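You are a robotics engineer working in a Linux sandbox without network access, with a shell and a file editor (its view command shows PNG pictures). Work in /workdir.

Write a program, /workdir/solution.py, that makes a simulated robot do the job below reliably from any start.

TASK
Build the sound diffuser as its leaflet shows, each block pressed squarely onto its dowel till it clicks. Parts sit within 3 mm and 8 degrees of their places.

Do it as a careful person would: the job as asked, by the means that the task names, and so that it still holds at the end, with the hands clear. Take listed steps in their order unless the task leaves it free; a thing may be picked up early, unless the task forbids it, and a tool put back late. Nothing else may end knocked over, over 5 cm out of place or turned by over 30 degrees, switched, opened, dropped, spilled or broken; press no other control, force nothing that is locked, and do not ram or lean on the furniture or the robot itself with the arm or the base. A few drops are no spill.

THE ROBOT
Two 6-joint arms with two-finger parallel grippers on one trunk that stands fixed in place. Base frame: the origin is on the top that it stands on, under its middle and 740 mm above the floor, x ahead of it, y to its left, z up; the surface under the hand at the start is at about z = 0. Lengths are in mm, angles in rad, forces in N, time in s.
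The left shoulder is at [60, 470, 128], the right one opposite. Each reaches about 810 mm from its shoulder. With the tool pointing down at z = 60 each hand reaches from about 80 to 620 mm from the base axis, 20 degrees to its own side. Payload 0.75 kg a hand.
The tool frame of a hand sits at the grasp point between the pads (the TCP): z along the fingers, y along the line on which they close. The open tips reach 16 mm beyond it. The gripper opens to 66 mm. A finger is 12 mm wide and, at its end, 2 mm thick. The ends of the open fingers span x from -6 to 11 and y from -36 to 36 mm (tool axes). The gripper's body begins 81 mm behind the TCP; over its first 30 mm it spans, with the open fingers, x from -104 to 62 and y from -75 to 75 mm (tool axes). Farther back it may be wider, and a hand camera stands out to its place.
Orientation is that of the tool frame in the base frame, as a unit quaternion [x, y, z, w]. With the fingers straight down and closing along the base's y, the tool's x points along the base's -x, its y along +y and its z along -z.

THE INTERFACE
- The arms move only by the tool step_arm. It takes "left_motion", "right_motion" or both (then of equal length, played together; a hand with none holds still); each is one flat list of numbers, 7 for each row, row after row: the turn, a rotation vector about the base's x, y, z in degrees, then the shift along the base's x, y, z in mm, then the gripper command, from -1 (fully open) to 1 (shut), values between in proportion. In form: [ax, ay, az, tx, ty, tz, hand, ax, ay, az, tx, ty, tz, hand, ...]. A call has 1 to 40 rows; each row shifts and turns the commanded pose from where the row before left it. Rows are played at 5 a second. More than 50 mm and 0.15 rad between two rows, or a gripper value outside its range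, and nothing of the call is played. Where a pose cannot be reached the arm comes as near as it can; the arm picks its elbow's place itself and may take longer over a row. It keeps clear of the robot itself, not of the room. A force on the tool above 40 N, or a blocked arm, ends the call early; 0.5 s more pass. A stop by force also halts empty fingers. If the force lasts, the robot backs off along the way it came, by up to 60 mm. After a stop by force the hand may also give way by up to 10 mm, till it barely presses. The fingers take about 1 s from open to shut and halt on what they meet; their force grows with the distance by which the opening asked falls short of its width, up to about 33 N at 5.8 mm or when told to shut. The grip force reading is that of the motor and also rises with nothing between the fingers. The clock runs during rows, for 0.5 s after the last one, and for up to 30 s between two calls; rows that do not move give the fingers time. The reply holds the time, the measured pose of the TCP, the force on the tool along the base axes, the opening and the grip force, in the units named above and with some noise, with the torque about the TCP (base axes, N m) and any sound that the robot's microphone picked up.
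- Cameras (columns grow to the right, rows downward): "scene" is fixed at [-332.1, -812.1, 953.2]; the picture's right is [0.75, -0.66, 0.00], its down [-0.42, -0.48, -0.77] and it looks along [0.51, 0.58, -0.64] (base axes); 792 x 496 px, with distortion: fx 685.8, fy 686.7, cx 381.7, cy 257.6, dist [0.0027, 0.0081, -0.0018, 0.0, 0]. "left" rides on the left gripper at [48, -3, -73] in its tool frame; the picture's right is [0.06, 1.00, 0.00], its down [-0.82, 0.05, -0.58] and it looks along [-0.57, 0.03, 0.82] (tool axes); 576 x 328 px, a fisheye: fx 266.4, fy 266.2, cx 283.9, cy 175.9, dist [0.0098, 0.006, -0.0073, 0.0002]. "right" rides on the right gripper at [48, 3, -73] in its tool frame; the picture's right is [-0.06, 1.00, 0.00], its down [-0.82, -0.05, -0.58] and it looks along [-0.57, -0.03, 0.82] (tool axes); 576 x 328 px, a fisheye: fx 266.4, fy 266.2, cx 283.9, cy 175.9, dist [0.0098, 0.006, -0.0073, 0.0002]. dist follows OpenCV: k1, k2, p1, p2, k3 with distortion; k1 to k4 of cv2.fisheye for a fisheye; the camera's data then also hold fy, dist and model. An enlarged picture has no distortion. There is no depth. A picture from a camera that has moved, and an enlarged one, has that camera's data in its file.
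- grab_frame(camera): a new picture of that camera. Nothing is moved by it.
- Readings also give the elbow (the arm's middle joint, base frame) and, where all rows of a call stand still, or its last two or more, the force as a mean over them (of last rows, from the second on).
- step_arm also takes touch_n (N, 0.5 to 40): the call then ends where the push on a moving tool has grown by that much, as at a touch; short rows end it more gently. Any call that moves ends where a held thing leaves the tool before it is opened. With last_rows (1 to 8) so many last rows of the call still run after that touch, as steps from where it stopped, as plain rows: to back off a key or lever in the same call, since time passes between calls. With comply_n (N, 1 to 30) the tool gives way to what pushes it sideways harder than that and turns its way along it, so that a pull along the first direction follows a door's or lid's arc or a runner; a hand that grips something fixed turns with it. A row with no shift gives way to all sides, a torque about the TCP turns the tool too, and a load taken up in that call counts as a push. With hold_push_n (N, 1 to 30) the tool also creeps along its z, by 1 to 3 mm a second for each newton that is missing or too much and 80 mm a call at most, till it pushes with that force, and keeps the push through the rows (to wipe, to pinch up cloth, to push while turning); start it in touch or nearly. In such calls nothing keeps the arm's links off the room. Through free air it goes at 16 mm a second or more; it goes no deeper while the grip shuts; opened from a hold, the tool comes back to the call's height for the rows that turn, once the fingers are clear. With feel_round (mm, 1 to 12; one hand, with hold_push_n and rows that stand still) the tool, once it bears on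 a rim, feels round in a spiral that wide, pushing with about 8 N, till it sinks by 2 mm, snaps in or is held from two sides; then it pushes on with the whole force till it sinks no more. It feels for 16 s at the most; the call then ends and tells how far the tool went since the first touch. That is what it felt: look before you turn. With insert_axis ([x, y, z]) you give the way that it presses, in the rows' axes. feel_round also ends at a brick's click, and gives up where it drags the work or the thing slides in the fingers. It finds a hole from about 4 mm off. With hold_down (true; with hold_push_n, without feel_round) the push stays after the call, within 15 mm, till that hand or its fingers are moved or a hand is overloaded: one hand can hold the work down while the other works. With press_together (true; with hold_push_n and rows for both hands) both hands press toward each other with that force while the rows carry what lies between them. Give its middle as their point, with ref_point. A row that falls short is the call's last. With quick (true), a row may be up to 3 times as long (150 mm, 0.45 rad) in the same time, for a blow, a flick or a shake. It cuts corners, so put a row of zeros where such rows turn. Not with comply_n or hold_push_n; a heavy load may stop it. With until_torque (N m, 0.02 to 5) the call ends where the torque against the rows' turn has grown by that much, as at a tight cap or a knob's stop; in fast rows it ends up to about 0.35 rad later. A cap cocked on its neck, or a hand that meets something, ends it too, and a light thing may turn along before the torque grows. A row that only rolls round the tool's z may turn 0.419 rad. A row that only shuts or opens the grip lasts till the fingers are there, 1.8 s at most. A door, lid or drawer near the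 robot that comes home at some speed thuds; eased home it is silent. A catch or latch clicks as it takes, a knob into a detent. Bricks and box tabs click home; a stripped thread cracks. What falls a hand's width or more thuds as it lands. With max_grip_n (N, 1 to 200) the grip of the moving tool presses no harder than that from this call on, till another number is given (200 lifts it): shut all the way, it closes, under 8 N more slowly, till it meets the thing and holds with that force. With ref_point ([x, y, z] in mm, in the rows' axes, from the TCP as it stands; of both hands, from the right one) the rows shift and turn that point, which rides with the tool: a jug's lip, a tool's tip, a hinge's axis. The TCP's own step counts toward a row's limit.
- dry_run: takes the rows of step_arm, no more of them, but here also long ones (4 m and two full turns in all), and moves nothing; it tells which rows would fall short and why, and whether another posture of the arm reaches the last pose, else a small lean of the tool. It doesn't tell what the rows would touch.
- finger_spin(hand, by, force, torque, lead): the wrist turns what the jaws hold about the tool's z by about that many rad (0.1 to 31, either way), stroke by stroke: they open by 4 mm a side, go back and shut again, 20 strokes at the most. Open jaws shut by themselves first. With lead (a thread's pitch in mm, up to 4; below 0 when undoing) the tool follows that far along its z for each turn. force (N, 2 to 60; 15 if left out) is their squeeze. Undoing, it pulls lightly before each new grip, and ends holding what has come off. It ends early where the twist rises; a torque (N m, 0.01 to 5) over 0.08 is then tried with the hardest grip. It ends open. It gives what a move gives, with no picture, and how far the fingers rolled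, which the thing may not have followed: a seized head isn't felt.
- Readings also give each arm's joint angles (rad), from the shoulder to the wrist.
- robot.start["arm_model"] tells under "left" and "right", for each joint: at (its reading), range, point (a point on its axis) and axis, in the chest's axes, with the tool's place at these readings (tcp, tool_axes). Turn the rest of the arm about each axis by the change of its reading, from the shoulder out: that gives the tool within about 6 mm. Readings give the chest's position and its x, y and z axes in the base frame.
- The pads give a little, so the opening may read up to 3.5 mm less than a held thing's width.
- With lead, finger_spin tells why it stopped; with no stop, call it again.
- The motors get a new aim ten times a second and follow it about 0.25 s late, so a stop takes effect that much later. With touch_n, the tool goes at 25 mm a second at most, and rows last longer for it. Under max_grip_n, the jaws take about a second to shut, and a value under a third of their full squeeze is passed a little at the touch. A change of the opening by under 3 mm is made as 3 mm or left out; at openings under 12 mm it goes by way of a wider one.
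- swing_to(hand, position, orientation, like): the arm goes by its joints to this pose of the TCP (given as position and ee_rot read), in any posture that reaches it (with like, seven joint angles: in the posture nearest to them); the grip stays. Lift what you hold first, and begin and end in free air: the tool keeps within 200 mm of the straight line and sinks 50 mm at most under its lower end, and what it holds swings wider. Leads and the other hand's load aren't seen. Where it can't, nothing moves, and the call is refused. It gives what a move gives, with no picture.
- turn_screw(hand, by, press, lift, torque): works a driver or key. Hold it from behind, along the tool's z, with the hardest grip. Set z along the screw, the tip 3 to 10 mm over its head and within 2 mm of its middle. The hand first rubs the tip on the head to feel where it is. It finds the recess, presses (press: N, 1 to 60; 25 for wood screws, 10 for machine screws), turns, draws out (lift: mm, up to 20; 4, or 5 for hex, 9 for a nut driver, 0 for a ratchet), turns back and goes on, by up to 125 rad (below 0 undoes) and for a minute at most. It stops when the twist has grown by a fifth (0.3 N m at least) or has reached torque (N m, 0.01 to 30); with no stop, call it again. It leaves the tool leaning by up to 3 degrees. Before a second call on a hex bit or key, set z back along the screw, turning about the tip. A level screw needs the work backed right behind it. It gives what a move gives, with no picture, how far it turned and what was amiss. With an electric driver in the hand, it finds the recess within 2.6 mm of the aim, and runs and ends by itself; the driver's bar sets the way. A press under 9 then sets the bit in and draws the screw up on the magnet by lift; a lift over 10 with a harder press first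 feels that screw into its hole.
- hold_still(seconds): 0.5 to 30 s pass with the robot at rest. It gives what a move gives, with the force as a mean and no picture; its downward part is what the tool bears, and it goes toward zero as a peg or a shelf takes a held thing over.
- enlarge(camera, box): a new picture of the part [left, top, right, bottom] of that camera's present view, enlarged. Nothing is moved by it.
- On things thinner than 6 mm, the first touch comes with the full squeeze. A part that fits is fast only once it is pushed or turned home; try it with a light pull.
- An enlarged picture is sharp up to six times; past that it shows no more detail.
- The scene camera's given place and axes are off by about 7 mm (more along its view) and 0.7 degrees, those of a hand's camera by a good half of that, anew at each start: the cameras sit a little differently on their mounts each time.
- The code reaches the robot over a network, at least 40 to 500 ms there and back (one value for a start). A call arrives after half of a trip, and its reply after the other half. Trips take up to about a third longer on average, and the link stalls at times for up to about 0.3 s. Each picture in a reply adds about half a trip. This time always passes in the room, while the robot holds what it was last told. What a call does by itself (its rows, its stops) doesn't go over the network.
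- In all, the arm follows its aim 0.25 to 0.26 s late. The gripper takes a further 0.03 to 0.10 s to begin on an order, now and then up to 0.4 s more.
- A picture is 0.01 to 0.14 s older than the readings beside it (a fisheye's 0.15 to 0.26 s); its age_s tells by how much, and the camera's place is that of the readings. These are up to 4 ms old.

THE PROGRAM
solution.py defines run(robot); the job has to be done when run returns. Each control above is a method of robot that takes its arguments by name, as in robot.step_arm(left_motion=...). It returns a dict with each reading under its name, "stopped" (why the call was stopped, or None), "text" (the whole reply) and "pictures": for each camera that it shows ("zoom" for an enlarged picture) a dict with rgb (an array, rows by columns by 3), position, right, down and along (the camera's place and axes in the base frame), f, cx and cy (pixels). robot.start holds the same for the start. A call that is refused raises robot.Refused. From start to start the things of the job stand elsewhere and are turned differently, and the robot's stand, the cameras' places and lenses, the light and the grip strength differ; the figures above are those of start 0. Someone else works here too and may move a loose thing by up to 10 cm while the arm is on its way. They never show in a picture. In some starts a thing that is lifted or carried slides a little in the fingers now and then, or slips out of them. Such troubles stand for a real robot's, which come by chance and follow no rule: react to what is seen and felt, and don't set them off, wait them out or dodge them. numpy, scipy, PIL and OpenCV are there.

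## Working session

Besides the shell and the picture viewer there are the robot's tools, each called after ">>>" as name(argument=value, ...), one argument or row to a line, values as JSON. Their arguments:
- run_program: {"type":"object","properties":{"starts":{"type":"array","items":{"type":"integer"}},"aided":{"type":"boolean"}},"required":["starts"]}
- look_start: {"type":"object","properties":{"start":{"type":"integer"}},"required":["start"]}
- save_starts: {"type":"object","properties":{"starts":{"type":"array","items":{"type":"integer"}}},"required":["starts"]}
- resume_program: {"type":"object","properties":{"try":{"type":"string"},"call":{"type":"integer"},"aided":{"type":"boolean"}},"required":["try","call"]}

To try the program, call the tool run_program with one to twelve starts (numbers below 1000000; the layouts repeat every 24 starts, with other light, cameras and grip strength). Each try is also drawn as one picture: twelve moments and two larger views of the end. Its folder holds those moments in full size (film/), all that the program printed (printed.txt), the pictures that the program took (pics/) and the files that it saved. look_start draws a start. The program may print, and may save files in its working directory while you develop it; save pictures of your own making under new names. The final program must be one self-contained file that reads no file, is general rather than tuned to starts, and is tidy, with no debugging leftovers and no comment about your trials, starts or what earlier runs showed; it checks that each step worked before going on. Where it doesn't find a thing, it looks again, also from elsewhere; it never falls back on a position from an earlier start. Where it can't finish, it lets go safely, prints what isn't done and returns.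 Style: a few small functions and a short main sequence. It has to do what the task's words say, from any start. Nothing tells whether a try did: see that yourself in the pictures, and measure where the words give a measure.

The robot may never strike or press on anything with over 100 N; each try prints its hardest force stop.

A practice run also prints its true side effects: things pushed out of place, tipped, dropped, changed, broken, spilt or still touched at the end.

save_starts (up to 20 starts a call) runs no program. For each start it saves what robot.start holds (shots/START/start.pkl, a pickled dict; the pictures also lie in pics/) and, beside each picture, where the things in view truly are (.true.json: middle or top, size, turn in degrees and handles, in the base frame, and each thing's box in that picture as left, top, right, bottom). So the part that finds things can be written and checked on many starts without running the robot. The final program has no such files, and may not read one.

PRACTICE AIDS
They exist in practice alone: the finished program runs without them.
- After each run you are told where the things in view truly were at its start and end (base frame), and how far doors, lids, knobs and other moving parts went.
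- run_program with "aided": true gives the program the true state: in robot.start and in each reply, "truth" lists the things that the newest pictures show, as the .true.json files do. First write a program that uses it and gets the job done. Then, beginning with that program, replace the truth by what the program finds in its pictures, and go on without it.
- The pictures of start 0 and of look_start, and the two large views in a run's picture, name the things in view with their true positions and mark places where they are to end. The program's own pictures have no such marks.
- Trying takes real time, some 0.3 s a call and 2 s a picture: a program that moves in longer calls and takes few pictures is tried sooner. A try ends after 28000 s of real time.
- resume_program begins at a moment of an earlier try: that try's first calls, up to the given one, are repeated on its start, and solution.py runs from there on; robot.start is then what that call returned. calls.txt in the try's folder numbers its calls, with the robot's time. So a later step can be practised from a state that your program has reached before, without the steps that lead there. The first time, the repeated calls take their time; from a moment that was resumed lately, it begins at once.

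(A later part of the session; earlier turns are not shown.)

```bash
cd /workdir; cat src/h_plan.py
```

```text
# ---------------------------------------------------------------- planning

QUARTERS = frame(rot(Z * np.arange(4)[:, None] * np.pi / 2))
# Where there is no room to take a block squarely, the fingers right it as they shut. These are the degrees by
# which the hand may lean, with the mm by which it then keeps aside and back, and those by which it may be twisted.
LEANS = [(0, 0, 0), (0, 0, 8), *((s * lean, -s * aside, back) for s in (-1, 1) for lean, aside, back in (
    (12, 0, 0), (12, 0.5, 10), (12, 1, 17), (18, 1, 14), (18, 1.5, 18), (24, -0.5, 7), (24, 1, 14), (28, 0, 12),
    (32, -1, 12), (36, -2, 12)))]
TWISTS = [0, -12, 12, -24, 24, -34, 34]
BUILDING_ROOM = box((-118, -72, -DOWEL_HEIGHT), (118, 72, 200))


def holds(block):
    """Tool poses in the block's frame in which the fingers can hold it, and a cost for each."""
    half, poses, costs = block.length / 2, [], []
    for pitch in range(-165, 181, 15):
        depths = {16: 0.0, 36: 0.1, 2 * half - 16: 0.1} if half > 15 else {15: 0.0}
        if abs(pitch) <= 45:
            depths.update({10: 0.05, 5: 0.3, 2: 0.7})
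        for depth, cost in depths.items():
            poses.append(frame(upright(0, pitch * DEG), Z * (half - depth)) @ shift(-5 * Z))
            costs.append(cost)
    poses = np.array(poses)
    fits = clearance(poses[:, None] @ np.array(HAND), [block.shape]) > 12
    return poses[fits], np.array(costs)[fits]


def bite(block, tools):
    """For tool poses that close along the block's y, how far the pads come onto the side that they cover less."""
    way = tools[..., None, :3, 1]
    pads = np.array([(2.5, 0, z, 1) for z in (16, 8, 0)]) @ np.swapaxes(tools[..., :3, :], -1, -2)
    spots = np.array([pads + way * (y - pads[..., 1:2]) / way[..., 1:2] for y in (-SIDE / 2, SIDE / 2)])
    return (np.array([SIDE, block.length]) / 2 - np.abs(spots[..., ::2])).min(-1).max(-1).min(0)


def rate(scene, arms, tools, obstacles, lift=45.0, opening=52.0):
    """For each arm, the cost of having its open hand at each of the poses, and of lifting it from there."""
    cost = np.full((len(arms), *tools.shape[:-2]), np.inf)
    down = tools[..., 2, 2] < -0.2
    tools = tools[down]
    spare = np.array([np.minimum(arm.solve(tools)[1], arm.solve(shift(lift * Z) @ tools)[1]) for arm in arms])
    room, value = np.zeros(len(tools)), np.maximum(0.6 - 4 * spare, 0) ** 2
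    for part in np.array_split(np.flatnonzero(spare.max(0) > 0), len(tools) // 2000 + 1):
        if len(part):
            boxes = tools[part, None] @ gripper(opening)
            room[part] = clearance(boxes, obstacles, 12)
            value[:, part] += 2 * (clearance(boxes[:, -len(HAND):], scene.clutter(), 1) < 0)
    for failed, tool in scene.failures:
        near = norm(tools[:, :3, 3] - tool[:3, 3], axis=1) < 45
        alike = np.sum(tools[:, :3, :3] * tool[:3, :3], (1, 2)) > 2.8
        value += 1.5 * np.outer([arm is failed for arm in arms], near & alike)
    value += 0.4 * np.arccos(-np.maximum(tools[:, 2, 2], -1)) ** 2 + ((12 - room) / 10) ** 2
    cost[:, down] = np.where((spare > 0) & (room > 1), value, np.inf)
    return cost


def headroom(scene, dowel):
    """How far above its seat a block is clear of the dowels and of the blocks around it."""
    near = [LENGTH[COLOURS[other]] for other in scene.done if norm(DOWELS[other] - DOWELS[dowel]) < 1.5 * PITCH]
    return max([DOWEL_HEIGHT, *near]) + 12


def rate_seat(scene, arms, tools, dowel, obstacles):
    """As rate; the camera has to see the block's side, and an upright hand presses best."""
    tilt = np.arcsin(tools[..., 2, 0]) / DEG
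    leaning = np.where((tilt < 12) & (tilt > -52), (tilt / 32) ** 2, np.inf)
    return rate(scene, arms, tools, obstacles, headroom(scene, dowel)) + leaning


def stopovers(scene, block):
    """Poses in which the block could be set down, standing or lying, at the roomiest level places."""
    def inside(points):
        return (MAT_SIZE / 2 - np.abs(apply(inv(scene.mat_frame), points)))[..., :2].min(-1)

    obstacles = scene.obstacles(but=[block])
    spots = apply(scene.mat_frame, plane((-330, -385), (130, 390), 0.0, 22.0).reshape(-1, 3))
    edge, spots[:, 2] = np.abs(inside(spots)), MAT * (inside(spots) > 0)
    room = clearance(shift(spots)[:, None] @ box((-1, -1, 5), (1, 1, 110)), obstacles, 130)
    worth, poses = np.where((spots[:, 0] > 150) & (edge > 40) & (room > 50), room + np.minimum(edge, 70), 0), []
    while worth.max() > 0 and len(poses) < 300:
        spot = spots[worth.argmax()]
        poses += [frame(rot(Z * yaw * DEG), spot + Z * block.length / 2) for yaw in (0, 30, 60)]
        for yaw in range(0, 360, 30):
            lying = frame(rot(Z * yaw * DEG) @ rot(Y * np.pi / 2), spot + Z * SIDE / 2)
            level = np.all(inside(apply(lying @ block.shape, CORNERS)) * np.sign(inside(spot)) > 10)
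            poses += [lying] * int(level and gaps((lying @ block.shape)[None], obstacles).min() > 15)
        worth[norm((spots - spot)[:, :2], axis=1) < (40 if abs(spot[1]) < 100 else 90)] = 0
    return np.reshape(poses, (-1, 4, 4))


class Plan:
    """What it costs to get a block to its dowel (with None: just to get it out of the way)."""

    def __init__(self, scene, block, dowel):
        self.scene, self.block, self.dowel = scene, block, dowel
        self.obstacles = scene.surroundings(but=[block])
        self.holds, self.extra = holds(block)
        self.places = stopovers(scene, block)
        turned = QUARTERS[:, None] @ self.holds
        stops = self.rate(self.places[:, None, None] @ turned).min(2)
        if dowel is None:
            self.resting = 9.0 * (norm(self.places[:, :3, 3] - block.place, axis=1) < 100)
            self.holding = (stops + self.resting[:, None]).min(1, initial=np.inf)
        else:
            self.holding = direct = rate_seat(scene, scene.arms, self.goal @ turned, dowel, self.obstacles).min(1)
            for _ in range(4):
                self.resting = 1 + (stops + (self.holding + self.extra)[:, None]).min((0, 2))
                self.holding = np.minimum(direct, (stops + self.resting[:, None]).min(1, initial=np.inf))

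    @property
    def goal(self):
        return self.scene.panel @ seat(self.dowel)

    def rate(self, tools, **options):
        return rate(self.scene, self.scene.arms, tools, self.obstacles, **options)

    def pick(self):
        """The best way to take the block, or None."""
        block, best, onward = self.block, None, (self.holding + self.extra)[:, None]
        for twist, (lean, aside, back) in itertools.product(TWISTS, LEANS):
            penalty = (lean / 12) ** 2 + back / 12 + (twist / 10) ** 2
            if best and best.cost <= penalty + onward.min():
                continue
            tools = block.pose @ QUARTERS[:, None] @ self.holds @ frame(rot(X * lean * DEG)) @ shift((0, aside, -back))
            tools[..., :3, :3] = rot(Z * twist * DEG) @ tools[..., :3, :3]
            cost = self.rate(tools, opening=52 + abs(twist) / 3) + onward + penalty
            cost[:, bite(block, inv(block.pose @ QUARTERS[:, None]) @ tools) < 5] = np.inf
            for a, k, g in ranked(cost, 30):
                if best and best.cost <= cost[a, k, g]:
                    break
                pivot = shift(tools[k, g, :3, 3])
                swung = pivot @ frame(rot(Z * twist * DEG), 5 * Z) @ inv(pivot) @ block.solid
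                move = (not twist or gaps(swung[None], self.obstacles).min() > -2) and approach(
                    self.scene.arms[a], tools[k, g], block.solid, self.obstacles)
                if move:
                    move.cost = cost[a, k, g] + max(5 - move.margin, 0) ** 2 / 4
                    best = best if best and best.cost <= move.cost else move
                    break
        return best

    def shove(self):
        """For a lying block that fixed things hem in: a push at one end that swings the other end free, or None."""
        def cost_at(pose):
            pick = Plan(self.scene.bare(), Block(block.colour, pose), None).pick()
            return pick.cost if pick else np.inf

        block, moves = self.block, []
        turns = [upright(yaw * DEG, pitch * DEG) for yaw in range(0, 360, 30) for pitch in range(-60, 61, 15)]
        if block.standing or cost_at(block.pose) < np.inf:
            return None
        for distance, end, side in itertools.product((25, 35, 50), (-1, 1), (-1, 1)):
            along = end * block.pose[:3, 2]
            way, pivot = side * np.cross(Z, along), shift(block.place - along * block.length / 5)
            turn = frame(rot(Z * side * np.arctan2(distance, 0.7 * block.length - 12)))
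            pose = pivot @ turn @ inv(pivot) @ block.pose
            start = block.place + along * (block.length / 2 - 12) - way * (SIDE / 2 + 12) + 9 * Z
            tools = frame(turns, np.linspace(start, start + (distance + 12) * way, 6)[:, None]) @ shift(-TIPS)
            tools = tools[:, clearance(tools[0, :, None] @ gripper(0), [block.solid]) > 3]
            cost = (self.rate(tools, opening=0) + self.rate(tools @ shift(-60 * Z), lift=0, opening=66)).max(1)
            for a, i in ranked(cost, 1):
                if gaps((shift(8 * Z) @ pose @ block.shape)[None], self.obstacles).min() > 0:
                    tool, total = tools[0, i], cost[a, i] + cost_at(pose)
                    moves.append(Move(self.scene.arms[a], tool, -60 * tool[:3, 2], 0, total, slide=distance * way))
        return min((move for move in moves if move.cost < np.inf), key=lambda move: move.cost, default=None)

    def choices(self, arm):
        """Tool poses in which the held block is home or at a stopover, the best first, and whether it is home."""
        tools = self.places[:, None] @ QUARTERS @ inv(arm.grasp)
        cost = rate(self.scene, [arm], tools, self.obstacles)[0] + np.minimum(self.resting, 50)[:, None]
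        if self.dowel is not None and self.block.sure and not arm.askew:
            seats = (self.goal @ QUARTERS @ inv(arm.grasp))[None]
            tools = np.r_[tools, seats]
            cost = np.r_[cost, rate_seat(self.scene, [arm], seats, self.dowel, self.obstacles)[0]]
        return [(tools[i, k], i == len(self.places)) for i, k in ranked(cost)]

    def makeshifts(self, arm):
        """For a block that has slid in the fingers: tool poses in which it rests on an edge, the flattest first."""
        turns = frame([upright(yaw * DEG, pitch * DEG) for yaw in range(0, 360, 45) for pitch in range(-40, 41, 20)])
        boxes = turns[:, None] @ np.r_[gripper(66), [arm.grasp @ self.block.shape]]
        depth = np.abs(boxes[..., 2, :3]).sum(-1) - boxes[..., 2, 3]
        drop = np.maximum(depth[:, :-1].max(1) + 5 - depth[:, -1], 0)
        spots = self.places[self.places[:, 2, 2] > 0.9][::3, :3, 3] - Z * self.block.length / 2
        tools = shift(spots[:, None] + (depth[:, -1] + drop)[:, None] * Z) @ turns
        tilt = np.arccos(np.minimum(np.abs((turns @ arm.grasp)[:, 2, :3]).max(1), 1))
        cost = rate(self.scene, [arm], tools, self.obstacles)[0] + 6 * tilt + drop / 4
        return [(tools[i, k], False) for i, k in ranked(cost)]

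    def put(self, arm):
        """The best way to put the held block down; one with no hover goes to the seat."""
        for options in self.choices, self.makeshifts:
            for tool, home in options(arm):
                solid = tool @ arm.grasp @ self.block.shape
                move = Move(arm, tool, None, 56) if home else approach(arm, tool, solid, self.obstacles)
                if move:
                    return move
        raise Trouble("no place for the %s block" % self.block.colour)


def ranked(cost, most=100):
    order = np.argsort(cost, axis=None)[:most]
    return zip(*np.unravel_index(order[np.isfinite(cost.ravel()[order])], cost.shape))


@dataclass
class Move:
    arm: Arm
    tool: np.ndarray            # where the hand takes the block or lets it go
    hover: np.ndarray           # from there to where it is clear
    opening: float
    cost: float = 0.0
    margin: float = 10.0        # by how much the fingers pass the block and all else
    slide: tuple = (0, 0, 0)    # how far the block is pushed, if it is not taken


def approach(arm, tool, solid, obstacles):
    """How wide the hand opens at a pose, and the way by which it and the block come and go."""
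    openings = np.arange(50, 67, 2.0)
    hands = np.array([gripper(opening) for opening in openings])
    room = clearance(tool @ hands, obstacles)
    for way, length in itertools.product((Z, Z - 0.5 * X, -tool[:3, 2], Z - 1.2 * X), (60, 45)):
        way = way - tool[:3, 1] * (way @ tool[:3, 1])
        hover = length * way / norm(way)
        steps = shift(np.linspace(0, 1, 8)[:, None] * hover)
        margin = np.minimum(room, clearance((steps @ tool)[:, None, None] @ hands, [solid]).min(0))
        best = (margin + openings / 100).argmax()
        hand = clearance((steps @ tool)[:, None] @ hands[best], obstacles)
        load = clearance((steps @ solid)[:, None], obstacles)
        hand_free = min(margin[best], hand.min()) > 1 and hand.min() > min(hand[0] - 1.5, 4)
        load_free = load.min() > min(load[0], 0) - 1 and load[-1] > 0
        if hand_free and load_free and arm.solve(steps @ tool)[1].min() > 0:
            return Move(arm, tool, hover, openings[best], margin=margin[best])


def choose(scene, blocks, dowel):
    """The plan and the first move for whichever of the blocks is easiest, or None. A push is the last resort."""
    plans = [Plan(scene, block, dowel) for block in blocks]
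    options = [(plan, move) for plan in plans for move in [plan.pick()] if move]
    options = options or [(plan, move) for plan in plans for move in [plan.shove()] if move]
    return min(options, key=lambda option: option[1].cost, default=None)


def in_the_way(scene, blocks):
    """The other loose blocks that keep the hand from these."""
    choices = [choice for block in blocks for choice in [choose(scene.bare(), [block], None)] if choice]
    swept = np.array([shift(step) @ np.r_[move.tool @ gripper(move.opening), [plan.block.solid]]
                      for plan, move in choices for end in (move.hover, move.slide) for step in np.linspace(0, end, 5)])
    return [other for other in scene.blocks
            if choices and other not in blocks and clearance(swept, [other.solid]).min() < 8]


def is_urgent(scene, block):
    """Whether the block will be much harder to take when its turn comes than it is now."""
    if gaps(block.solid[None], scene.panel @ BUILDING_ROOM[None]).min() > 120:
        return False
    later = scene.bare()
    later.done = [dowel for dowel, colour in enumerate(COLOURS) if LENGTH[colour] <= block.length]
    now, then = (choose(state, [block], None) for state in (scene.bare(), later))
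    return bool(now) and (not then or np.any(then[1].slide) or then[1].cost > now[1].cost + 4)
```

```bash
cd /workdir; cat src/i_work.py
```

```text
# ---------------------------------------------------------------- handling

def advance(arm, goal, way, point, stride, force=10, steer=True):
    """Goes to the pose in strides against `way`. Returns how far short of it a point of the tool was held up."""
    def height():
        return (apply(arm.pose, point) - apply(goal, point)) @ way

    owed = 0.0
    for _ in range(40):
        before = height()
        if before < 1.0:
            break
        step = min(max(before if before < 1.4 * stride else stride, 2.0), 15 - owed)
        arm.creep(shift(way * (before - step)) @ goal if steer else shift(-way * step) @ arm.pose, point)
        made = before - height()
        owed = max(0.5 * owed if made > 0.6 * step else owed + step - made, 0)
        if (owed > 7 and made < 1) or arm.push @ way > (force if made < 0.6 * step else 20):
            arm.play([[0, 0, 0, *way * max(owed - 2, 0)], STILL])
            return height()
    return 0.0


def steady(arm, goal, point, within=0.7):
    """Brings a point of the tool plumb over or under its place in the pose."""
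    for _ in range(5):
        off = apply(arm.pose, point) - apply(goal, point)
        if norm(off[:2]) < within and norm(between(arm.pose, goal)[:3]) < 0.9 * DEG:
            break
        arm.creep(shift(Z * (off[2] - 0.3)) @ goal, point)


@contextmanager
def withdrawal(arm, way):
    """However the steps within end, the hand then comes back along the way as far as it went."""
    start = arm.pose[:3, 3] @ way
    try:
        yield
    finally:
        if start - arm.pose[:3, 3] @ way > 3:
            arm.line(shift(way * (start - arm.pose[:3, 3] @ way)) @ arm.pose)


def check_hold(arm):
    """Makes sure that the block is still in the fingers, and tells whether a picture shows how it sits there."""
    if arm.opening < SIDE - 4:
        raise Trouble("the %s block has slipped out of the fingers" % arm.held.colour)
    return fit_held(arm, look(arm, apply(arm.pose @ arm.grasp @ arm.held.shape, CORNERS), 24)) > 0.4


def check_panel(scene, arm):
    """The panel's pose as this arm finds it from where it stands."""
    panel, quality = fit_panel(scene, [look(arm, apply(scene.panel @ BOARD, CORNERS))], scene.panel, 5)
    if quality < 0.27:
        raise Trouble("the panel is no longer where it was")
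    scene.slide_panel(panel)
    return panel


@contextmanager
def hand_at(scene, block, move):
    """Brings the hand to the block, as a close look shows it, for the steps within."""
    arm, hold, way = move.arm, inv(block.pose) @ move.tool, move.hover / norm(move.hover)
    if abs(arm.opening - move.opening) > 1.5:
        arm.fingers(move.opening)
    travel(scene, arm, arm.solve(shift(move.hover) @ move.tool)[0])
    confirm(scene, block, look(arm, apply(block.pose, CORNERS * 70)))
    tool = block.pose @ hold
    with scene.attempt(arm, move.tool), withdrawal(arm, way):
        arm.creep(shift(move.hover - 2 * way) @ tool, TIPS)
        if advance(arm, tool, way, TIPS, 10 if move.margin > 5 else 4) > 3:
            raise Trouble("the fingers met something at the %s block" % block.colour)
        yield tool


def take(scene, block, move):
    """Takes hold of the block and lifts it clear."""
    arm = move.arm
    with hand_at(scene, block, move):
        arm.fingers(0)
        if not -4 < arm.opening - SIDE < 14:
            arm.fingers(move.opening)
            raise Trouble("the fingers missed the %s block" % block.colour)
        arm.held, arm.grasp, block.urgent = block, inv(arm.pose) @ block.pose, False
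        scene.blocks.remove(block)
    with scene.attempt(arm, move.tool):
        check_hold(arm)


def push(scene, block, move):
    """Pushes the block round with the shut fingers; a new look has to tell where it gets to."""
    arm, way, scene.stale = move.arm, move.slide / norm(move.slide), True
    with hand_at(scene, block, move) as tool, withdrawal(arm, -way):
        if advance(arm, shift(move.slide + 12 * way) @ tool, -way, TIPS, 8) > norm(move.slide) / 2:
            raise Trouble("the %s block does not slide" % block.colour)


def let_go(scene, arm, opening):
    arm.held.pose = arm.pose @ arm.grasp
    scene.blocks.append(arm.held)
    arm.held = None
    arm.fingers(opening)


def set_down(scene, move):
    """Sets the held block down at a stopover."""
    arm, block, way = move.arm, move.arm.held, move.hover / norm(move.hover)
    place = move.tool @ arm.grasp
    travel(scene, arm, arm.solve(shift(move.hover) @ move.tool)[0])
    sure = check_hold(arm)
    tool, middle = place @ inv(arm.grasp), arm.grasp[:3, 3]
    with withdrawal(arm, way):
        if not advance(arm, shift(6 * way) @ tool, way, middle, 10 if sure else 5):
            advance(arm, shift(-14 * Z) @ tool, Z, middle, 3)
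        height = apply(arm.pose, middle)[2] - place[2, 3]
        if sure and height > 8 and scene.setbacks < 3:
            scene.blocks.append(Block(block.colour, place))     # stands for the unknown thing till the next look
            raise Trouble("something is in the way under the %s block" % block.colour)
        let_go(scene, arm, move.opening)
    block.pose = frame(place[:3, :3], (*block.place[:2], place[2, 3]))
    scene.stale = not (sure and abs(height) < 6 and np.abs(place[2, :3]).max() > 0.999)


def lower_onto_dowel(scene, arm, dowel, home):
    """Threads the held block between its neighbours and onto its dowel. Tells whether that worked."""
    tool, foot = home @ inv(arm.grasp), apply(arm.grasp, -Z * arm.held.length / 2)
    ledges = {DOWEL_HEIGHT: np.zeros(3)}
    for other in scene.done:
        away = scene.panel[:3, :3] @ (DOWELS[dowel] - DOWELS[other]) / PITCH
        if norm(away) < 1.5:
            level = LENGTH[COLOURS[other]]
            ledges[level] = ledges.get(level, 0) + 1.2 * away * (norm(away) < 1.1)
    offsets = [np.zeros(3), *(2.2 * rot(Z * DEG * around) @ X for around in (0, 180, 60, 240, 120, 300))]
    for level in sorted(ledges, reverse=True):
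        while offsets:
            goal = shift(ledges[level] + offsets[0]) @ tool
            if advance(arm, shift(Z * (level + 4)) @ goal, Z, foot, 12) > 2:
                return False
            steady(arm, goal, foot)
            if advance(arm, shift(Z * (level - 5)) @ goal, Z, foot, 3, 14) < 1.5:
                break
            offsets.pop(0)
            arm.line(shift(9 * Z) @ arm.pose)
    if offsets:
        advance(arm, tool, Z, foot, 4, 15, steer=False)
    return bool(offsets)


def press_home(arm, point, level, forces):
    """Presses a point of the tool down to a level, ever harder till the block clicks.

    The block may sit askew, so the hand rocks it through upright."""
    across = np.cross(arm.pose[:3, 1], Z)
    with suppress(Trouble):
        for force, side in itertools.product(forces, (0, 0.2, -0.2)):
            if arm.clicked or apply(arm.pose, point)[2] < level - 5:
                break
            arm.press(force * (side * across - Z), point, 6 if side < 0 else 3)
        if arm.strain.any():
            arm.press(0 * Z, point)


def note_seated(scene, block, dowel):
    scene.blocks.remove(block)
    scene.done.append(dowel)


def seat_block(scene, move, dowel):
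    """Puts the held block on its dowel and presses it till it clicks."""
    arm, block = move.arm, move.arm.held
    turn, foot = frame(np.rint((inv(scene.panel) @ move.tool @ arm.grasp)[:3, :3])), -Z * block.length / 2
    arm.clicked = False
    travel(scene, arm, arm.solve(shift(headroom(scene, dowel) * Z) @ move.tool)[0])
    for _ in range(3):
        if not check_hold(arm):
            raise Trouble("the %s block does not show in the fingers" % block.colour)
        home = check_panel(scene, arm) @ seat(dowel) @ turn
        with withdrawal(arm, Z):
            if lower_onto_dowel(scene, arm, dowel, home):
                press_home(arm, apply(arm.grasp, foot), apply(home, foot)[2], (14, 20, 25))
                if not arm.clicked and check_hold(arm) and (arm.pose @ arm.grasp - home)[2, 3] > 7:
                    break
                let_go(scene, arm, move.opening)
                block.pose = scene.panel @ seat(dowel)
                if arm.clicked:
                    note_seated(scene, block, dowel)
                arm.line(shift(Z * (block.end(1)[2, 3] - arm.pose[2, 3] + 36)) @ arm.pose)
                return
    block.sure = False
    raise Trouble("the %s block does not go onto its dowel" % block.colour)


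def press_again(scene, block, dowel):
    """Presses with the fingertips on the top of a block that is on its dowel but has not clicked."""
    top = (scene.panel @ seat(dowel))[:3, 3] + Z * block.length / 2
    tools = np.array([frame(scene.panel[:3, :3] @ upright(yaw * DEG, pitch * DEG), top) @ shift(-TIPS)
                      for yaw in range(0, 360, 45) for pitch in range(-45, 46, 15)])
    cost = rate(scene, scene.arms, tools, scene.surroundings(but=[block])) + 4 * (1 + tools[:, 2, 2])
    for a, i in ranked(cost, 1):
        arm, hold = scene.arms[a], inv(scene.panel) @ tools[i]
        scene.failures.append((arm, tools[i]))
        travel(scene, arm, arm.solve(shift(40 * Z) @ tools[i])[0])
        tool, arm.clicked = check_panel(scene, arm) @ hold, False
        arm.fingers(24)
        with withdrawal(arm, Z):
            if not 9 < advance(arm, shift(-14 * Z) @ tool, Z, TIPS, 5) < 21:
                raise Trouble("the %s block is not down on its dowel" % block.colour)
            press_home(arm, TIPS, apply(tool, TIPS)[2], (14, 21, 28))
        if arm.clicked or scene.setbacks >= 4:
            scene.silent += [] if arm.clicked else [dowel]
            return note_seated(scene, block, dowel)
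    raise Trouble("the %s block has not clicked" % block.colour)


# ---------------------------------------------------------------- the job

def name(dowel):
    return "the %s block for row %d, place %d" % (COLOURS[dowel], dowel // 5 + 1, dowel % 5 + 1)


def put_down(scene, plan, arm):
    move = plan.put(arm)
    with scene.attempt(arm, move.tool):
        if move.hover is None:
            seat_block(scene, move, plan.dowel)
        else:
            set_down(scene, move)


def next_pick(scene, blocks, dowel):
    """The plan and the pick that bring one of the blocks nearer to the dowel, or to a freer place, or None."""
    choice = choose(scene, [block for block in blocks if block.colour == COLOURS[dowel]], dowel)
    if choice and not choice[0].block.sure and not np.any(choice[1].slide):
        find_hole(scene, choice[0].block)
        choice = choose(scene, [choice[0].block], dowel)
    for _ in range(3):
        choice = choice or choose(scene, blocks, None)
        blocks = [] if choice else in_the_way(scene, blocks)
    return choice


def transfer(scene, dowel):
    """Takes a block one move nearer to the dowel: onto it, to a stopover, or another out of its way."""
    colour, place = COLOURS[dowel], (scene.panel @ seat(dowel))[:3, 3]
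    strays = [block for block in scene.blocks if gaps(block.solid[None], scene.panel @ BUILDING_ROOM[None]).min() < 0]
    urgent = [block for block in scene.blocks if block.urgent and scene.setbacks < 3]
    fitting = [block for block in scene.blocks if block.colour == colour]
    for block in fitting:
        if norm(block.place - place) < 6:
            return press_again(scene, block, dowel)
    choice = next_pick(scene, strays or urgent, dowel) or (not strays and next_pick(scene, fitting, dowel))
    if not choice:
        raise Trouble("no %s block is in sight and in reach" % (strays[0].colour if strays else colour))
    plan, move = choice
    if np.any(move.slide):
        return push(scene, plan.block, move)
    take(scene, plan.block, move)
    put_down(scene, plan, move.arm)


def empty_hands(scene):
    """Sets down what a hand still holds, and opens the fingers."""
    for arm in scene.arms:
        if arm.held:
            arm.fingers(0)
            if arm.opening > SIDE - 4:
                check_hold(arm)
                put_down(scene, Plan(scene, arm.held, None), arm)
            arm.held = None
        if arm.opening < 60:
            arm.fingers(66)


def fill(scene, dowel):
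    """Gets a block home on the dowel, in as many moves as that takes. After a setback it looks anew."""
    scene.setbacks, scene.failures = 0, []
    for _ in range(20):
        try:
            if scene.stale:
                empty_hands(scene)
                survey(scene)
                for block in scene.blocks:
                    block.urgent = is_urgent(scene, block)
                scene.stale = False
            transfer(scene, dowel)
        except Trouble as trouble:
            print("Setback:", trouble)
            scene.setbacks, scene.stale = scene.setbacks + 1, True
        if dowel in scene.done:
            return
        if scene.setbacks > 7:
            break
    raise Trouble(name(dowel) + " will not go home")


def order(scene):
    """The dowels in the leaflet's order of colours; of a colour, the farthest first."""
    def reach(dowel):
        return min(norm(apply(scene.panel, DOWELS[dowel]) - arm.point[0]) for arm in scene.arms)
    return sorted(range(len(DOWELS)), key=lambda dowel: (LENGTH[COLOURS[dowel]], -reach(dowel)))


def finish(scene):
    """Empties the hands, takes them clear, and tells what is not done."""
    for _ in range(3):
        with suppress(Trouble):
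            empty_hands(scene)
    for arm in scene.arms:
        if arm.held:
            with suppress(Trouble), withdrawal(arm, Z):
                advance(arm, shift(-arm.pose[2, 3] * Z) @ arm.pose, Z, arm.grasp[:3, 3], 8)
                let_go(scene, arm, 66)
    with suppress(Trouble):
        travel(scene, scene.arms[0], rest_posture(scene.arms[0]))
    for dowel in range(len(DOWELS)):
        if dowel not in scene.done or dowel in scene.silent:
            print("Not done:", name(dowel), "gave no click." if dowel in scene.done else "is not on its dowel.")
    print("%d of %d blocks have clicked home." % (len(scene.done) - len(scene.silent), len(DOWELS)))


def run(robot):
    cv2.setNumThreads(1)
    scene = Scene(robot)
    try:
        learn_arms(scene)
        for dowel in order(scene):
            fill(scene, dowel)
    except (Trouble, robot.Refused) as trouble:
        print("Giving up:", trouble)
    finish(scene)
```

```bash
cd /workdir; cat src/f_world.py src/g_survey.py
```

```text
# ---------------------------------------------------------------- moving about

TABLE, TRUNK = box((-300, -1100, -100), (900, 1100, 0)), box((-90, -52, 0), (42, 52, 400))
MAT_SIZE = np.array([300, 840, MAT])
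SHELF = 85.0                        # the height of the underside of the leaflets' shelf
SWEET = rot(Y * -8 * DEG) @ Z       # the direction, in tool axes, in which the camera sees past the fingers
# The directions in which the left hand may go round things.
LIFTS = np.array([(0, 0, 1), (-0.7, 0, 1), (0.6, 0, 1), (-0.3, 0.6, 1), (-1.2, 1, 1), (-1, 0, 0.1)])


def furniture(edge):
    """The shelf, its leg and the leaflets on it, given the frame of the shelf's lower front edge."""
    leaflets = shift((6, 0, 17)) @ frame(rot(Y * 20 * DEG)) @ box((0, -1200, 0), (200, 1200, 420))
    board, leg = box((0, -1200, 0), (300, 1200, 17)), box((46, -1200, -SHELF), (300, 1200, 0))
    return [edge @ board, edge @ leg, edge @ leaflets]


def seat(dowel):
    """A block's pose in the panel's frame when it is home on its dowel."""
    return shift(DOWELS[dowel] + Z * (LENGTH[COLOURS[dowel]] / 2 - DOWEL_HEIGHT))


class Scene:
    """What is known of the things on the table."""

    def __init__(self, robot):
        self.arms = [Arm(robot, "right"), Arm(robot, "left")]
        self.shelf = shift((475, 0, SHELF))
        self.mat = self.panel = self.blocks = None
        self.done = []              # the dowels whose blocks have been pressed home
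        self.silent = []            # those of them at which no click was heard
        self.setbacks = 0           # how often the present block has given trouble
        self.failures = []          # the arms and tool poses with which it did
        self.stale = True           # whether the table has to be looked over before the next move

    @contextmanager
    def attempt(self, arm, tool):
        """Keeps the pose in mind as a bad one unless the steps within work."""
        self.failures.append((arm, tool))
        yield
        self.failures.pop()

    @property
    def mat_frame(self):
        return frame(self.shelf[:3, :3], self.mat[:3, 3] * (1, 1, 0))

    def bare(self):
        """The same scene without its loose blocks."""
        scene = copy.copy(self)
        scene.blocks = []
        return scene

    def slide_panel(self, pose):
        """Notes that the panel has been seen at the pose; it stays as level and as high as it was."""
        self.panel = nudge(self.panel, between(self.panel, pose) * (0, 0, 1, 1, 1, 0))

    def clutter(self):
        """The room beyond the ends of the mat, where cloths and the like lie about."""
        ends = () if self.mat is None else (-1, 1)
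        return [self.mat_frame @ box((-220, end * 440, 0), (170, end * 800, 65)) for end in ends]

    def built(self):
        """The boxes of the panel and of the blocks on it, in the panel's frame."""
        return np.array([BOARD, *(Block(COLOURS[dowel], seat(dowel)).solid for dowel in self.done)])

    def fixtures(self):
        feet = [shift(arm.point[0] * (1, 1, 0)) @ box((-105, -105, 0), (105, 105, 170)) for arm in self.arms]
        return [TRUNK, *feet, *furniture(self.shelf)]

    def obstacles(self, but=()):
        if self.blocks is None:
            return np.array([*self.fixtures(), shift(135 * Z) @ TABLE])
        dowels = [shift(place) @ box((-4, -4, -DOWEL_HEIGHT), (4, 4, 0)) for place in np.delete(DOWELS, self.done, 0)]
        return np.array([*self.fixtures(), *self.panel @ self.built(), *self.panel @ np.reshape(dowels, (-1, 4, 4)),
                         *(block.solid for block in self.blocks if block not in but)])

    def surroundings(self, but=()):
        return np.array([TABLE, *([] if self.mat is None else [self.mat]), *self.obstacles(but)])


def body(arm, q):
    """The boxes of the hand, of what it holds and of the forearm, for rows of joint angles."""
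    links = arm.foot @ arm.links(q)
    parts = gripper(arm.opening)
    if arm.held is not None:
        parts = np.r_[parts, [arm.grasp @ arm.held.shape]]
    along = arm.point[4] - arm.point[2]
    axes = np.c_[along / 2, 36 * arm.axis[2], 30 * np.cross(along / norm(along), arm.axis[2])]
    forearm = links[:, 2] @ frame(axes, arm.point[2] + along / 2)
    return np.concatenate([(links[:, 5] @ arm.tool)[:, None] @ parts, forearm[:, None]], 1)


def clearance(boxes, obstacles, enough=20.0):
    """For each row of boxes, its least distance from the obstacles."""
    flat = boxes.reshape(-1, 4, 4)
    middle, half = flat[:, :3, 3].T.copy(), (np.abs(flat[:, :3, :3]) @ np.ones(3)).T.copy()
    result = np.full(len(flat), float(enough))
    for obstacle in obstacles:
        apart = (np.abs(middle - obstacle[:3, 3:]) - half - np.abs(obstacle[:3, :3]).sum(1, keepdims=True)).max(0)
        near = np.flatnonzero((apart < result) & (result > -2))
        local = inv(obstacle) @ flat[near]
        rough = (np.abs(local[:, :3, 3]) - np.abs(local[:, :3, :3]) @ np.ones(3) - 1) * norm(obstacle[:3, :3], axis=0)
        near = near[rough.max(1) < result[near]]
        if len(near):
            result[near] = np.minimum(result[near], gaps(flat[near], obstacle[None])[:, 0])
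    return result.reshape(boxes.shape[:-2]).min(-1)


def shortest_way(nodes, free):
    """The postures on the shortest way from the first of them to the second by free legs, or None."""
    length, checked = norm((nodes[:, None] - nodes) * (3, 3, 2, 1, 1, 0.5), axis=2) + 0.1, set()
    while True:
        distance, toward = dijkstra(length, indices=1, return_predecessors=True)
        if not np.isfinite(distance[0]):
            return None
        way = [0]
        while way[-1] != 1:
            way.append(toward[way[-1]])
        legs = set(zip(way, way[1:])) - checked
        if not legs:
            return nodes[way]
        for i, j in legs:
            checked.add((i, j))
            if not free(nodes[i], nodes[j]):
                length[i, j] = length[j, i] = 0


def route(scene, arm, goal):
    """Postures that lead to the joint angles `goal`, keeping as wide of things as the two ends allow."""
    def free(a, b):
        q = np.linspace(a, b, 30)
        need = (tight + 0.2 * np.maximum(norm(arm.forward(q)[:, None, :3, 3] - places, axis=2) - 40, 0)).min(1)
        return np.all(clearance(body(arm, q), obstacles, margin) >= np.minimum(need, margin))

    ends = np.array([arm.q, goal])
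    shunned = [zone for zone in scene.clutter() if clearance(body(arm, ends), [zone]).min() > 5]
    obstacles, lifts = [*scene.surroundings(), *shunned], LIFTS * (1, arm.sign, 1)
    raised = [shift(by * lift) @ pose for pose in arm.forward(ends) for lift in lifts for by in (40, 90, 150)]
    q, spare = arm.solve(np.array([*raised, *(frame(upright(0), (300, y * arm.sign, 300)) for y in (150, 400))]))
    nodes, places = np.r_[ends, q[spare > -0.05]], arm.forward(ends)[:, :3, 3]
    for margin, slack in (22, 3), (14, 3), (8, 3), (8, 7):
        tight = clearance(body(arm, ends), obstacles, margin) - slack
        way = shortest_way(nodes, free)
        if way is not None:
            return way
    raise Trouble("no free way for the %s arm" % arm.side)


def rest_posture(arm):
    return arm.solve(frame(upright(-0.4 * arm.sign), (270, 440 * arm.sign, 300)))[0]


def travel(scene, arm, goal):
    """Takes the arm to the joint angles `goal`, after putting the other arm out of its way."""
    other = scene.arms[arm is scene.arms[0]]
    for mover, to in ((other, rest_posture(other)), (arm, goal)):
        if mover is arm or np.abs(mover.q - to).max() > 0.1:
            way, pace = route(scene, mover, to), 42.0 if mover.held is None else 30.0
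            mover.follow(np.concatenate([mover.swing_path(a, b, pace) for a, b in zip(way, way[1:])]))


def vantages(scene, arm, eyes, target, yaws):
    """The free postures that put the camera at one of the eyes, facing the target, and which eye."""
    poses = []
    for eye, yaw in itertools.product(eyes, yaws):
        level, way = upright(yaw), (target - eye) / norm(target - eye)
        axis = np.cross(level @ SWEET, way) + 1e-9
        turn = rot(axis / norm(axis) * np.arctan2(norm(axis), way @ level @ SWEET)) @ level
        poses.append(frame(turn, eye - turn @ arm.mount[:3, 3]))
    q, spare = arm.solve(np.array(poses))
    good = spare > 0
    if good.any():
        good[good] = clearance(body(arm, q[good]), [*scene.surroundings(), *scene.clutter()], 25) >= 25
    return q[good], np.repeat(np.arange(len(eyes)), len(yaws))[good]


def look_from(scene, arm, eye, target, points=None):
    """A picture of the target from the eye, or from as near to it as the arm can come."""
    eyes = np.linspace(eye, (200, 400 * arm.sign, 380), 11)
    q, _ = vantages(scene, arm, eyes, np.array(target, float), (0, -0.4, 0.4, -0.8, 0.8, -1.4, 1.4))
    if not len(q):
        raise Trouble("no place to look from")
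    travel(scene, arm, q[0])
    return look(arm, points)


# ---------------------------------------------------------------- getting to know the table

def spread_out(q, count, first):
    """Some of the postures, as unlike as can be, in an order that keeps the ways short."""
    weighted, chosen = q * (2, 2, 1, 1.5, 2, 0.5), []
    distance = norm(weighted - weighted.mean(0), axis=1)
    for _ in range(min(count, len(q))):
        chosen.append(distance.argmax())
        new = norm(weighted - weighted[chosen[-1]], axis=1)
        distance = np.minimum(distance, new) if len(chosen) > 1 else new
    tour = [first]
    while chosen:
        chosen.sort(key=lambda i: np.abs(q[i] - tour[-1]).max())
        tour.append(q[chosen.pop(0)])
    return tour[1:]


def sight_dowels(scene, view, sightings):
    """Adds the view's dowels, if it shows them, to the calibration."""
    known = scene.panel is not None
    found = find_dowels(view, scene.panel[:3, 3] if known else (380, 0), 220 if known else 340)
    if found:
        panel, pixels, clear = found
        if known and panel[:3, 0] @ scene.panel[:3, 0] < 0:
            panel, pixels, clear = panel @ frame(rot(Z * np.pi)), pixels[::-1], clear[::-1]
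        sightings.append((view, pixels, clear))
        scene.panel, misfit = calibrate(scene.arms, scene.panel if known else panel, sightings)
        if misfit > 2 and len(sightings) > 3:
            del sightings[np.argmin([calibrate(scene.arms, scene.panel, sightings[:i] + sightings[i + 1:])[1]
                                     for i in range(len(sightings))])]
            scene.panel, _ = calibrate(scene.arms, scene.panel, sightings)
    return bool(found)


def learn_arm(scene, arm, sightings):
    """Looks at the bare panel from many sides, to learn how the arm's readings err."""
    for y in (-40, 90, -150):
        if scene.panel is None:
            target = (380, -y * arm.sign, MAT)
            sight_dowels(scene, look_from(scene, arm, (320, (60 - y) * arm.sign, 370), target), sightings)
    if scene.panel is None:
        raise Trouble("the panel is nowhere to be seen")
    middle = scene.panel[:3, 3]
    eyes = [middle + distance * rot(Z * around * DEG) @ rot(Y * lean * DEG) @ Z
            for distance in (250, 330) for lean in (12, 28, 42) for around in range(0, 360, 30)]
    q, _ = vantages(scene, arm, eyes, middle, np.arange(-3, 3, 0.5))
    far, _ = vantages(scene, arm, np.array([(200, 430 * arm.sign, 380), (400, 380 * arm.sign, 380)]), middle,
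                      (0, 0.7, -0.7))
    for posture in [*spread_out(q, 8, arm.q), *spread_out(far, 2, arm.q)]:
        travel(scene, arm, posture)
        sight_dowels(scene, look(arm, apply(scene.panel, DOWELS * (1.3, 2.1, 1)), 20), sightings)
    if sum(view.arm is arm for view, _, _ in sightings) < 4:
        raise Trouble("the %s camera does not show the dowels" % arm.side)
    for view, _, _ in sightings:
        view.update()
    if sum(label_lead(view, scene.panel) for view, _, _ in sightings) < 0:
        scene.panel = scene.panel @ frame(rot(Z * np.pi))
        sightings[:] = [(view, pixels[::-1], clear[::-1]) for view, pixels, clear in sightings]


def learn_arms(scene):
    sightings = []
    for arm in scene.arms:
        learn_arm(scene, arm, sightings)


# Places for the left hand's camera, and what it faces from each.
STATIONS = [((260, 110), (250, 90)), ((220, 120), (385, 150)), ((380, 160), (425, 220)), ((410, 330), (430, 330)),
            ((340, 480), (415, 380)), ((290, 360), (260, 380)), ((200, 430), (380, 380)), ((150, 260), (370, 260))]
MORE_STATIONS = [((130, 170), (140, 90)), ((250, 200), (130, 200)), ((330, 40), (400, 20)), ((300, 520), (300, 560)),
                 ((400, 470), (440, 540))]


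def overview(scene, stations):
    """Pictures of the table by both hands' cameras, from other places after each further setback."""
    sway = rot(Z * 2.4 * scene.setbacks) @ X * 35 * (scene.setbacks > 1)
    return [look_from(scene, arm, ((*eye, 380) + sway) * (1, arm.sign, 1), np.array((*target, 30)) * (1, arm.sign, 1))
            for arm in scene.arms for eye, target in stations]


def find_shelf(views):
    """The frame of the shelf's lower front edge: a long line on which all views agree at its height."""
    def strength(yaw):
        points = apply(frame(rot(Z * yaw)), plane((440, -450), (620, 450), 0.0, 2.0))
        return sum(level_maps(views, points + Z * z, [])[0].mean(0) * w for z, w in ((SHELF, 1), (SHELF + 16, 0.5)))

    yaws = span(3, 0.5) * DEG
    scores = np.array([strength(yaw) for yaw in yaws])
    i, j = np.unravel_index(scores.argmax(), scores.shape)
    return frame(rot(Z * yaws[i])) @ shift((440 + 2 * j, 0, SHELF))


def find_mat(scene, views):
    """The box of the grey mat, which lies square to the shelf on the green table."""
    edge = scene.shelf @ shift(-SHELF * Z)
    grid = plane((-440, -700), (20, 700), MAT, 4.0)
    points, total, count = apply(edge, grid), 0, 0.1
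    for view in views:
        red, green, blue = np.moveaxis(view.colours(points), -1, 0)
        seen = view.sees(points.reshape(-1, 3), scene.obstacles()).reshape(green.shape)
        total, count = total + seen * np.clip(green - (red + blue) / 2 - 0.05, -0.07, 0.07), count + seen
    outside = (np.abs(plane((-180, -448), (181, 449), 0, 4.0)) - MAT_SIZE / 2)[..., :2].max(-1)
    score = cv2.filter2D(total / count, -1, np.sign(outside) * (np.abs(outside) < 24), borderType=cv2.BORDER_CONSTANT)
    middle = grid.reshape(-1, 3)[score.argmax()] - MAT / 2 * Z
    return edge @ box(middle - MAT_SIZE / 2, middle + MAT_SIZE / 2)


def find_panel(scene, views):
    """Finds the panel again, wherever it has got to, with the blocks that are on it."""
    points = plane((60, -500), (600, 500), scene.panel[2, 3] - DOWEL_HEIGHT, 4.0)
    poses = [scene.panel]
    for _, place, yaw in rectangles(points, level_maps(views, points, ["wood"]), (270, 190), 2):
        turn = rot(Z * yaw) @ rot(Z * np.pi * (rot(Z * yaw)[:, 0] @ scene.panel[:3, 0] < 0))
        poses.append(frame(turn, place + Z * DOWEL_HEIGHT) @ shift(-BOARD[:3, 3] * (1, 1, 0)))
    pose, quality = max((fit_panel(scene, views, pose, 7) for pose in poses), key=lambda fit: fit[1])
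    if quality < 0.25:
        raise Trouble("the panel is not to be seen")
    scene.slide_panel(pose)


def survey(scene):
    """Looks over the whole table for the loose blocks; if some are not on the mat, also around and above it."""
    views = overview(scene, STATIONS)
    if scene.mat is None:
        scene.shelf = find_shelf(views)
    else:
        find_panel(scene, views)
    fixed = [*scene.panel @ scene.built(), *scene.fixtures()]
    wanted = [colour for dowel, colour in enumerate(COLOURS) if dowel not in scene.done]
    known = [Block(block.colour, block.pose) for block in scene.blocks or ()]
    scene.blocks = find_blocks(views, fixed, wanted, known + block_guesses(views, wanted, [MAT], 0.17), False)
    if scene.mat is None:
        scene.mat = find_mat(scene, views)
    for block in scene.blocks:
        wanted.remove(block.colour)
    if wanted:
        tips = scene.panel[2, 3]
        grounds = [0, MAT, 18, tips - DOWEL_HEIGHT, tips, *(tips - DOWEL_HEIGHT + length for length in LENGTH.values())]
        views += overview(scene, MORE_STATIONS)
        guesses = known + block_guesses(views, wanted, grounds, 0.07)
        scene.blocks += find_blocks(views, fixed + [block.solid for block in scene.blocks], wanted, guesses, True)


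# ---------------------------------------------------------------- close looks

def fit_panel(scene, views, pose, reach):
    """The panel's pose and how well it fits, from its edges, its free dowels and the blocks on it."""
    def sight(pose):
        boxes, found = pose @ scene.built(), []
        for view in views:
            others = [*boxes, *furniture(scene.shelf), *(block.solid for block in scene.blocks)]
            others += [view.tool @ view.arm.grasp @ view.arm.held.shape] if view.arm.held else []
            found += [(view, *outline(view, shape, others)) for shape in boxes]
            tips = apply(pose, np.delete(DOWELS, scene.done, 0) - 1.5 * Z)
            outward, rims = np.tile(CIRCLE[::2], (len(tips), 1)), (tips[:, None] + 4 * CIRCLE[::2]).reshape(-1, 3)
            far = view.sees(rims, others) & (np.sum((rims - view.eye) * outward, 1) > -25)
            found.append((view, rims[far], np.cross(Z, outward[far])))
        return found

    search = steps_over(x=span(reach, 1), y=span(reach, 1), z=span(3, 1.5), rz=span(reach // 2, 0.5) * DEG)
    return fit_edges(sight, pose, np.eye(3), search, [0.005, 0.005, 0.01, 2, 2, 2], 2 * reach + 2)


def refit(scene, block, view, reach):
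    """The block as a close picture shows it, or None if it does not. Its colour may be washed out or in shade."""
    seen, rest = Block(block.colour, block.pose), scene.obstacles(but=[block])
    quality = fit_resting(seen, [view], rest, reach)
    return seen if quality * max(colour_share(seen, [view], rest), quality) > 0.22 else None


def confirm(scene, block, view):
    """Refits a block, and those next to it, to a close picture."""
    for other in scene.blocks:
        seen = norm(other.place - block.place) < 140 and refit(scene, other, view, 7 if other is block else 4)
        if seen:
            other.pose = seen.pose
        elif other is block:
            raise Trouble("the %s block is no longer where it was" % block.colour)


def end_vantages(scene, block, sign):
    """Postures from which the camera sees one end of the block: worth, arm, joint angles, that end."""
    face = block.end(sign)
    ways = np.array([rot(Z * around * DEG) @ rot(Y * lean * DEG) @ Z
                     for lean in (10, 25, 35, 45, 55) for around in range(0, 360, 20)])
    facing, ring, obstacles = sign * ways @ face[:3, 2], apply(face, CIRCLE[::4] * 13), scene.obstacles(but=[block])
    for distance in (190, 280):
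        eyes = face[:3, 3] + distance * ways
        good = [f > 0.3 and not hidden(eye, ring, obstacles).any() for eye, f in zip(eyes, facing)]
        for arm in scene.arms if any(good) else ():
            q, index = vantages(scene, arm, eyes[good], face[:3, 3], np.arange(-3, 3, 0.5))
            worth = facing[good][index] - distance / 2000 - 0.05 * norm(q - arm.q, axis=1)
            if len(q):
                yield worth.max(), arm, q[worth.argmax()], sign


def find_hole(scene, block):
    """Looks at the block's ends till it is plain which has the hole, and turns its frame to suit."""
    choices, evidence = [*end_vantages(scene, block, 1), *end_vantages(scene, block, -1)], 0.0
    while choices and abs(evidence) < 1:
        _, arm, q, sign = choices.pop(np.argmax([choice[0] for choice in choices]))
        travel(scene, arm, q)
        view = look(arm, apply(block.solid, CORNERS), 8)
        seen = refit(scene, block, view, 6)
        if seen:
            evidence -= sign * (hole_score(view, seen.end(sign)) - 0.11) / 0.07
            choices = [choice for choice in choices if choice[3] != sign]
    block.sure = abs(evidence) >= 1
    if evidence < 0 or (not evidence and block.pose[2, 2] < -0.7):
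        block.pose = block.pose @ frame(rot(X * np.pi))
```

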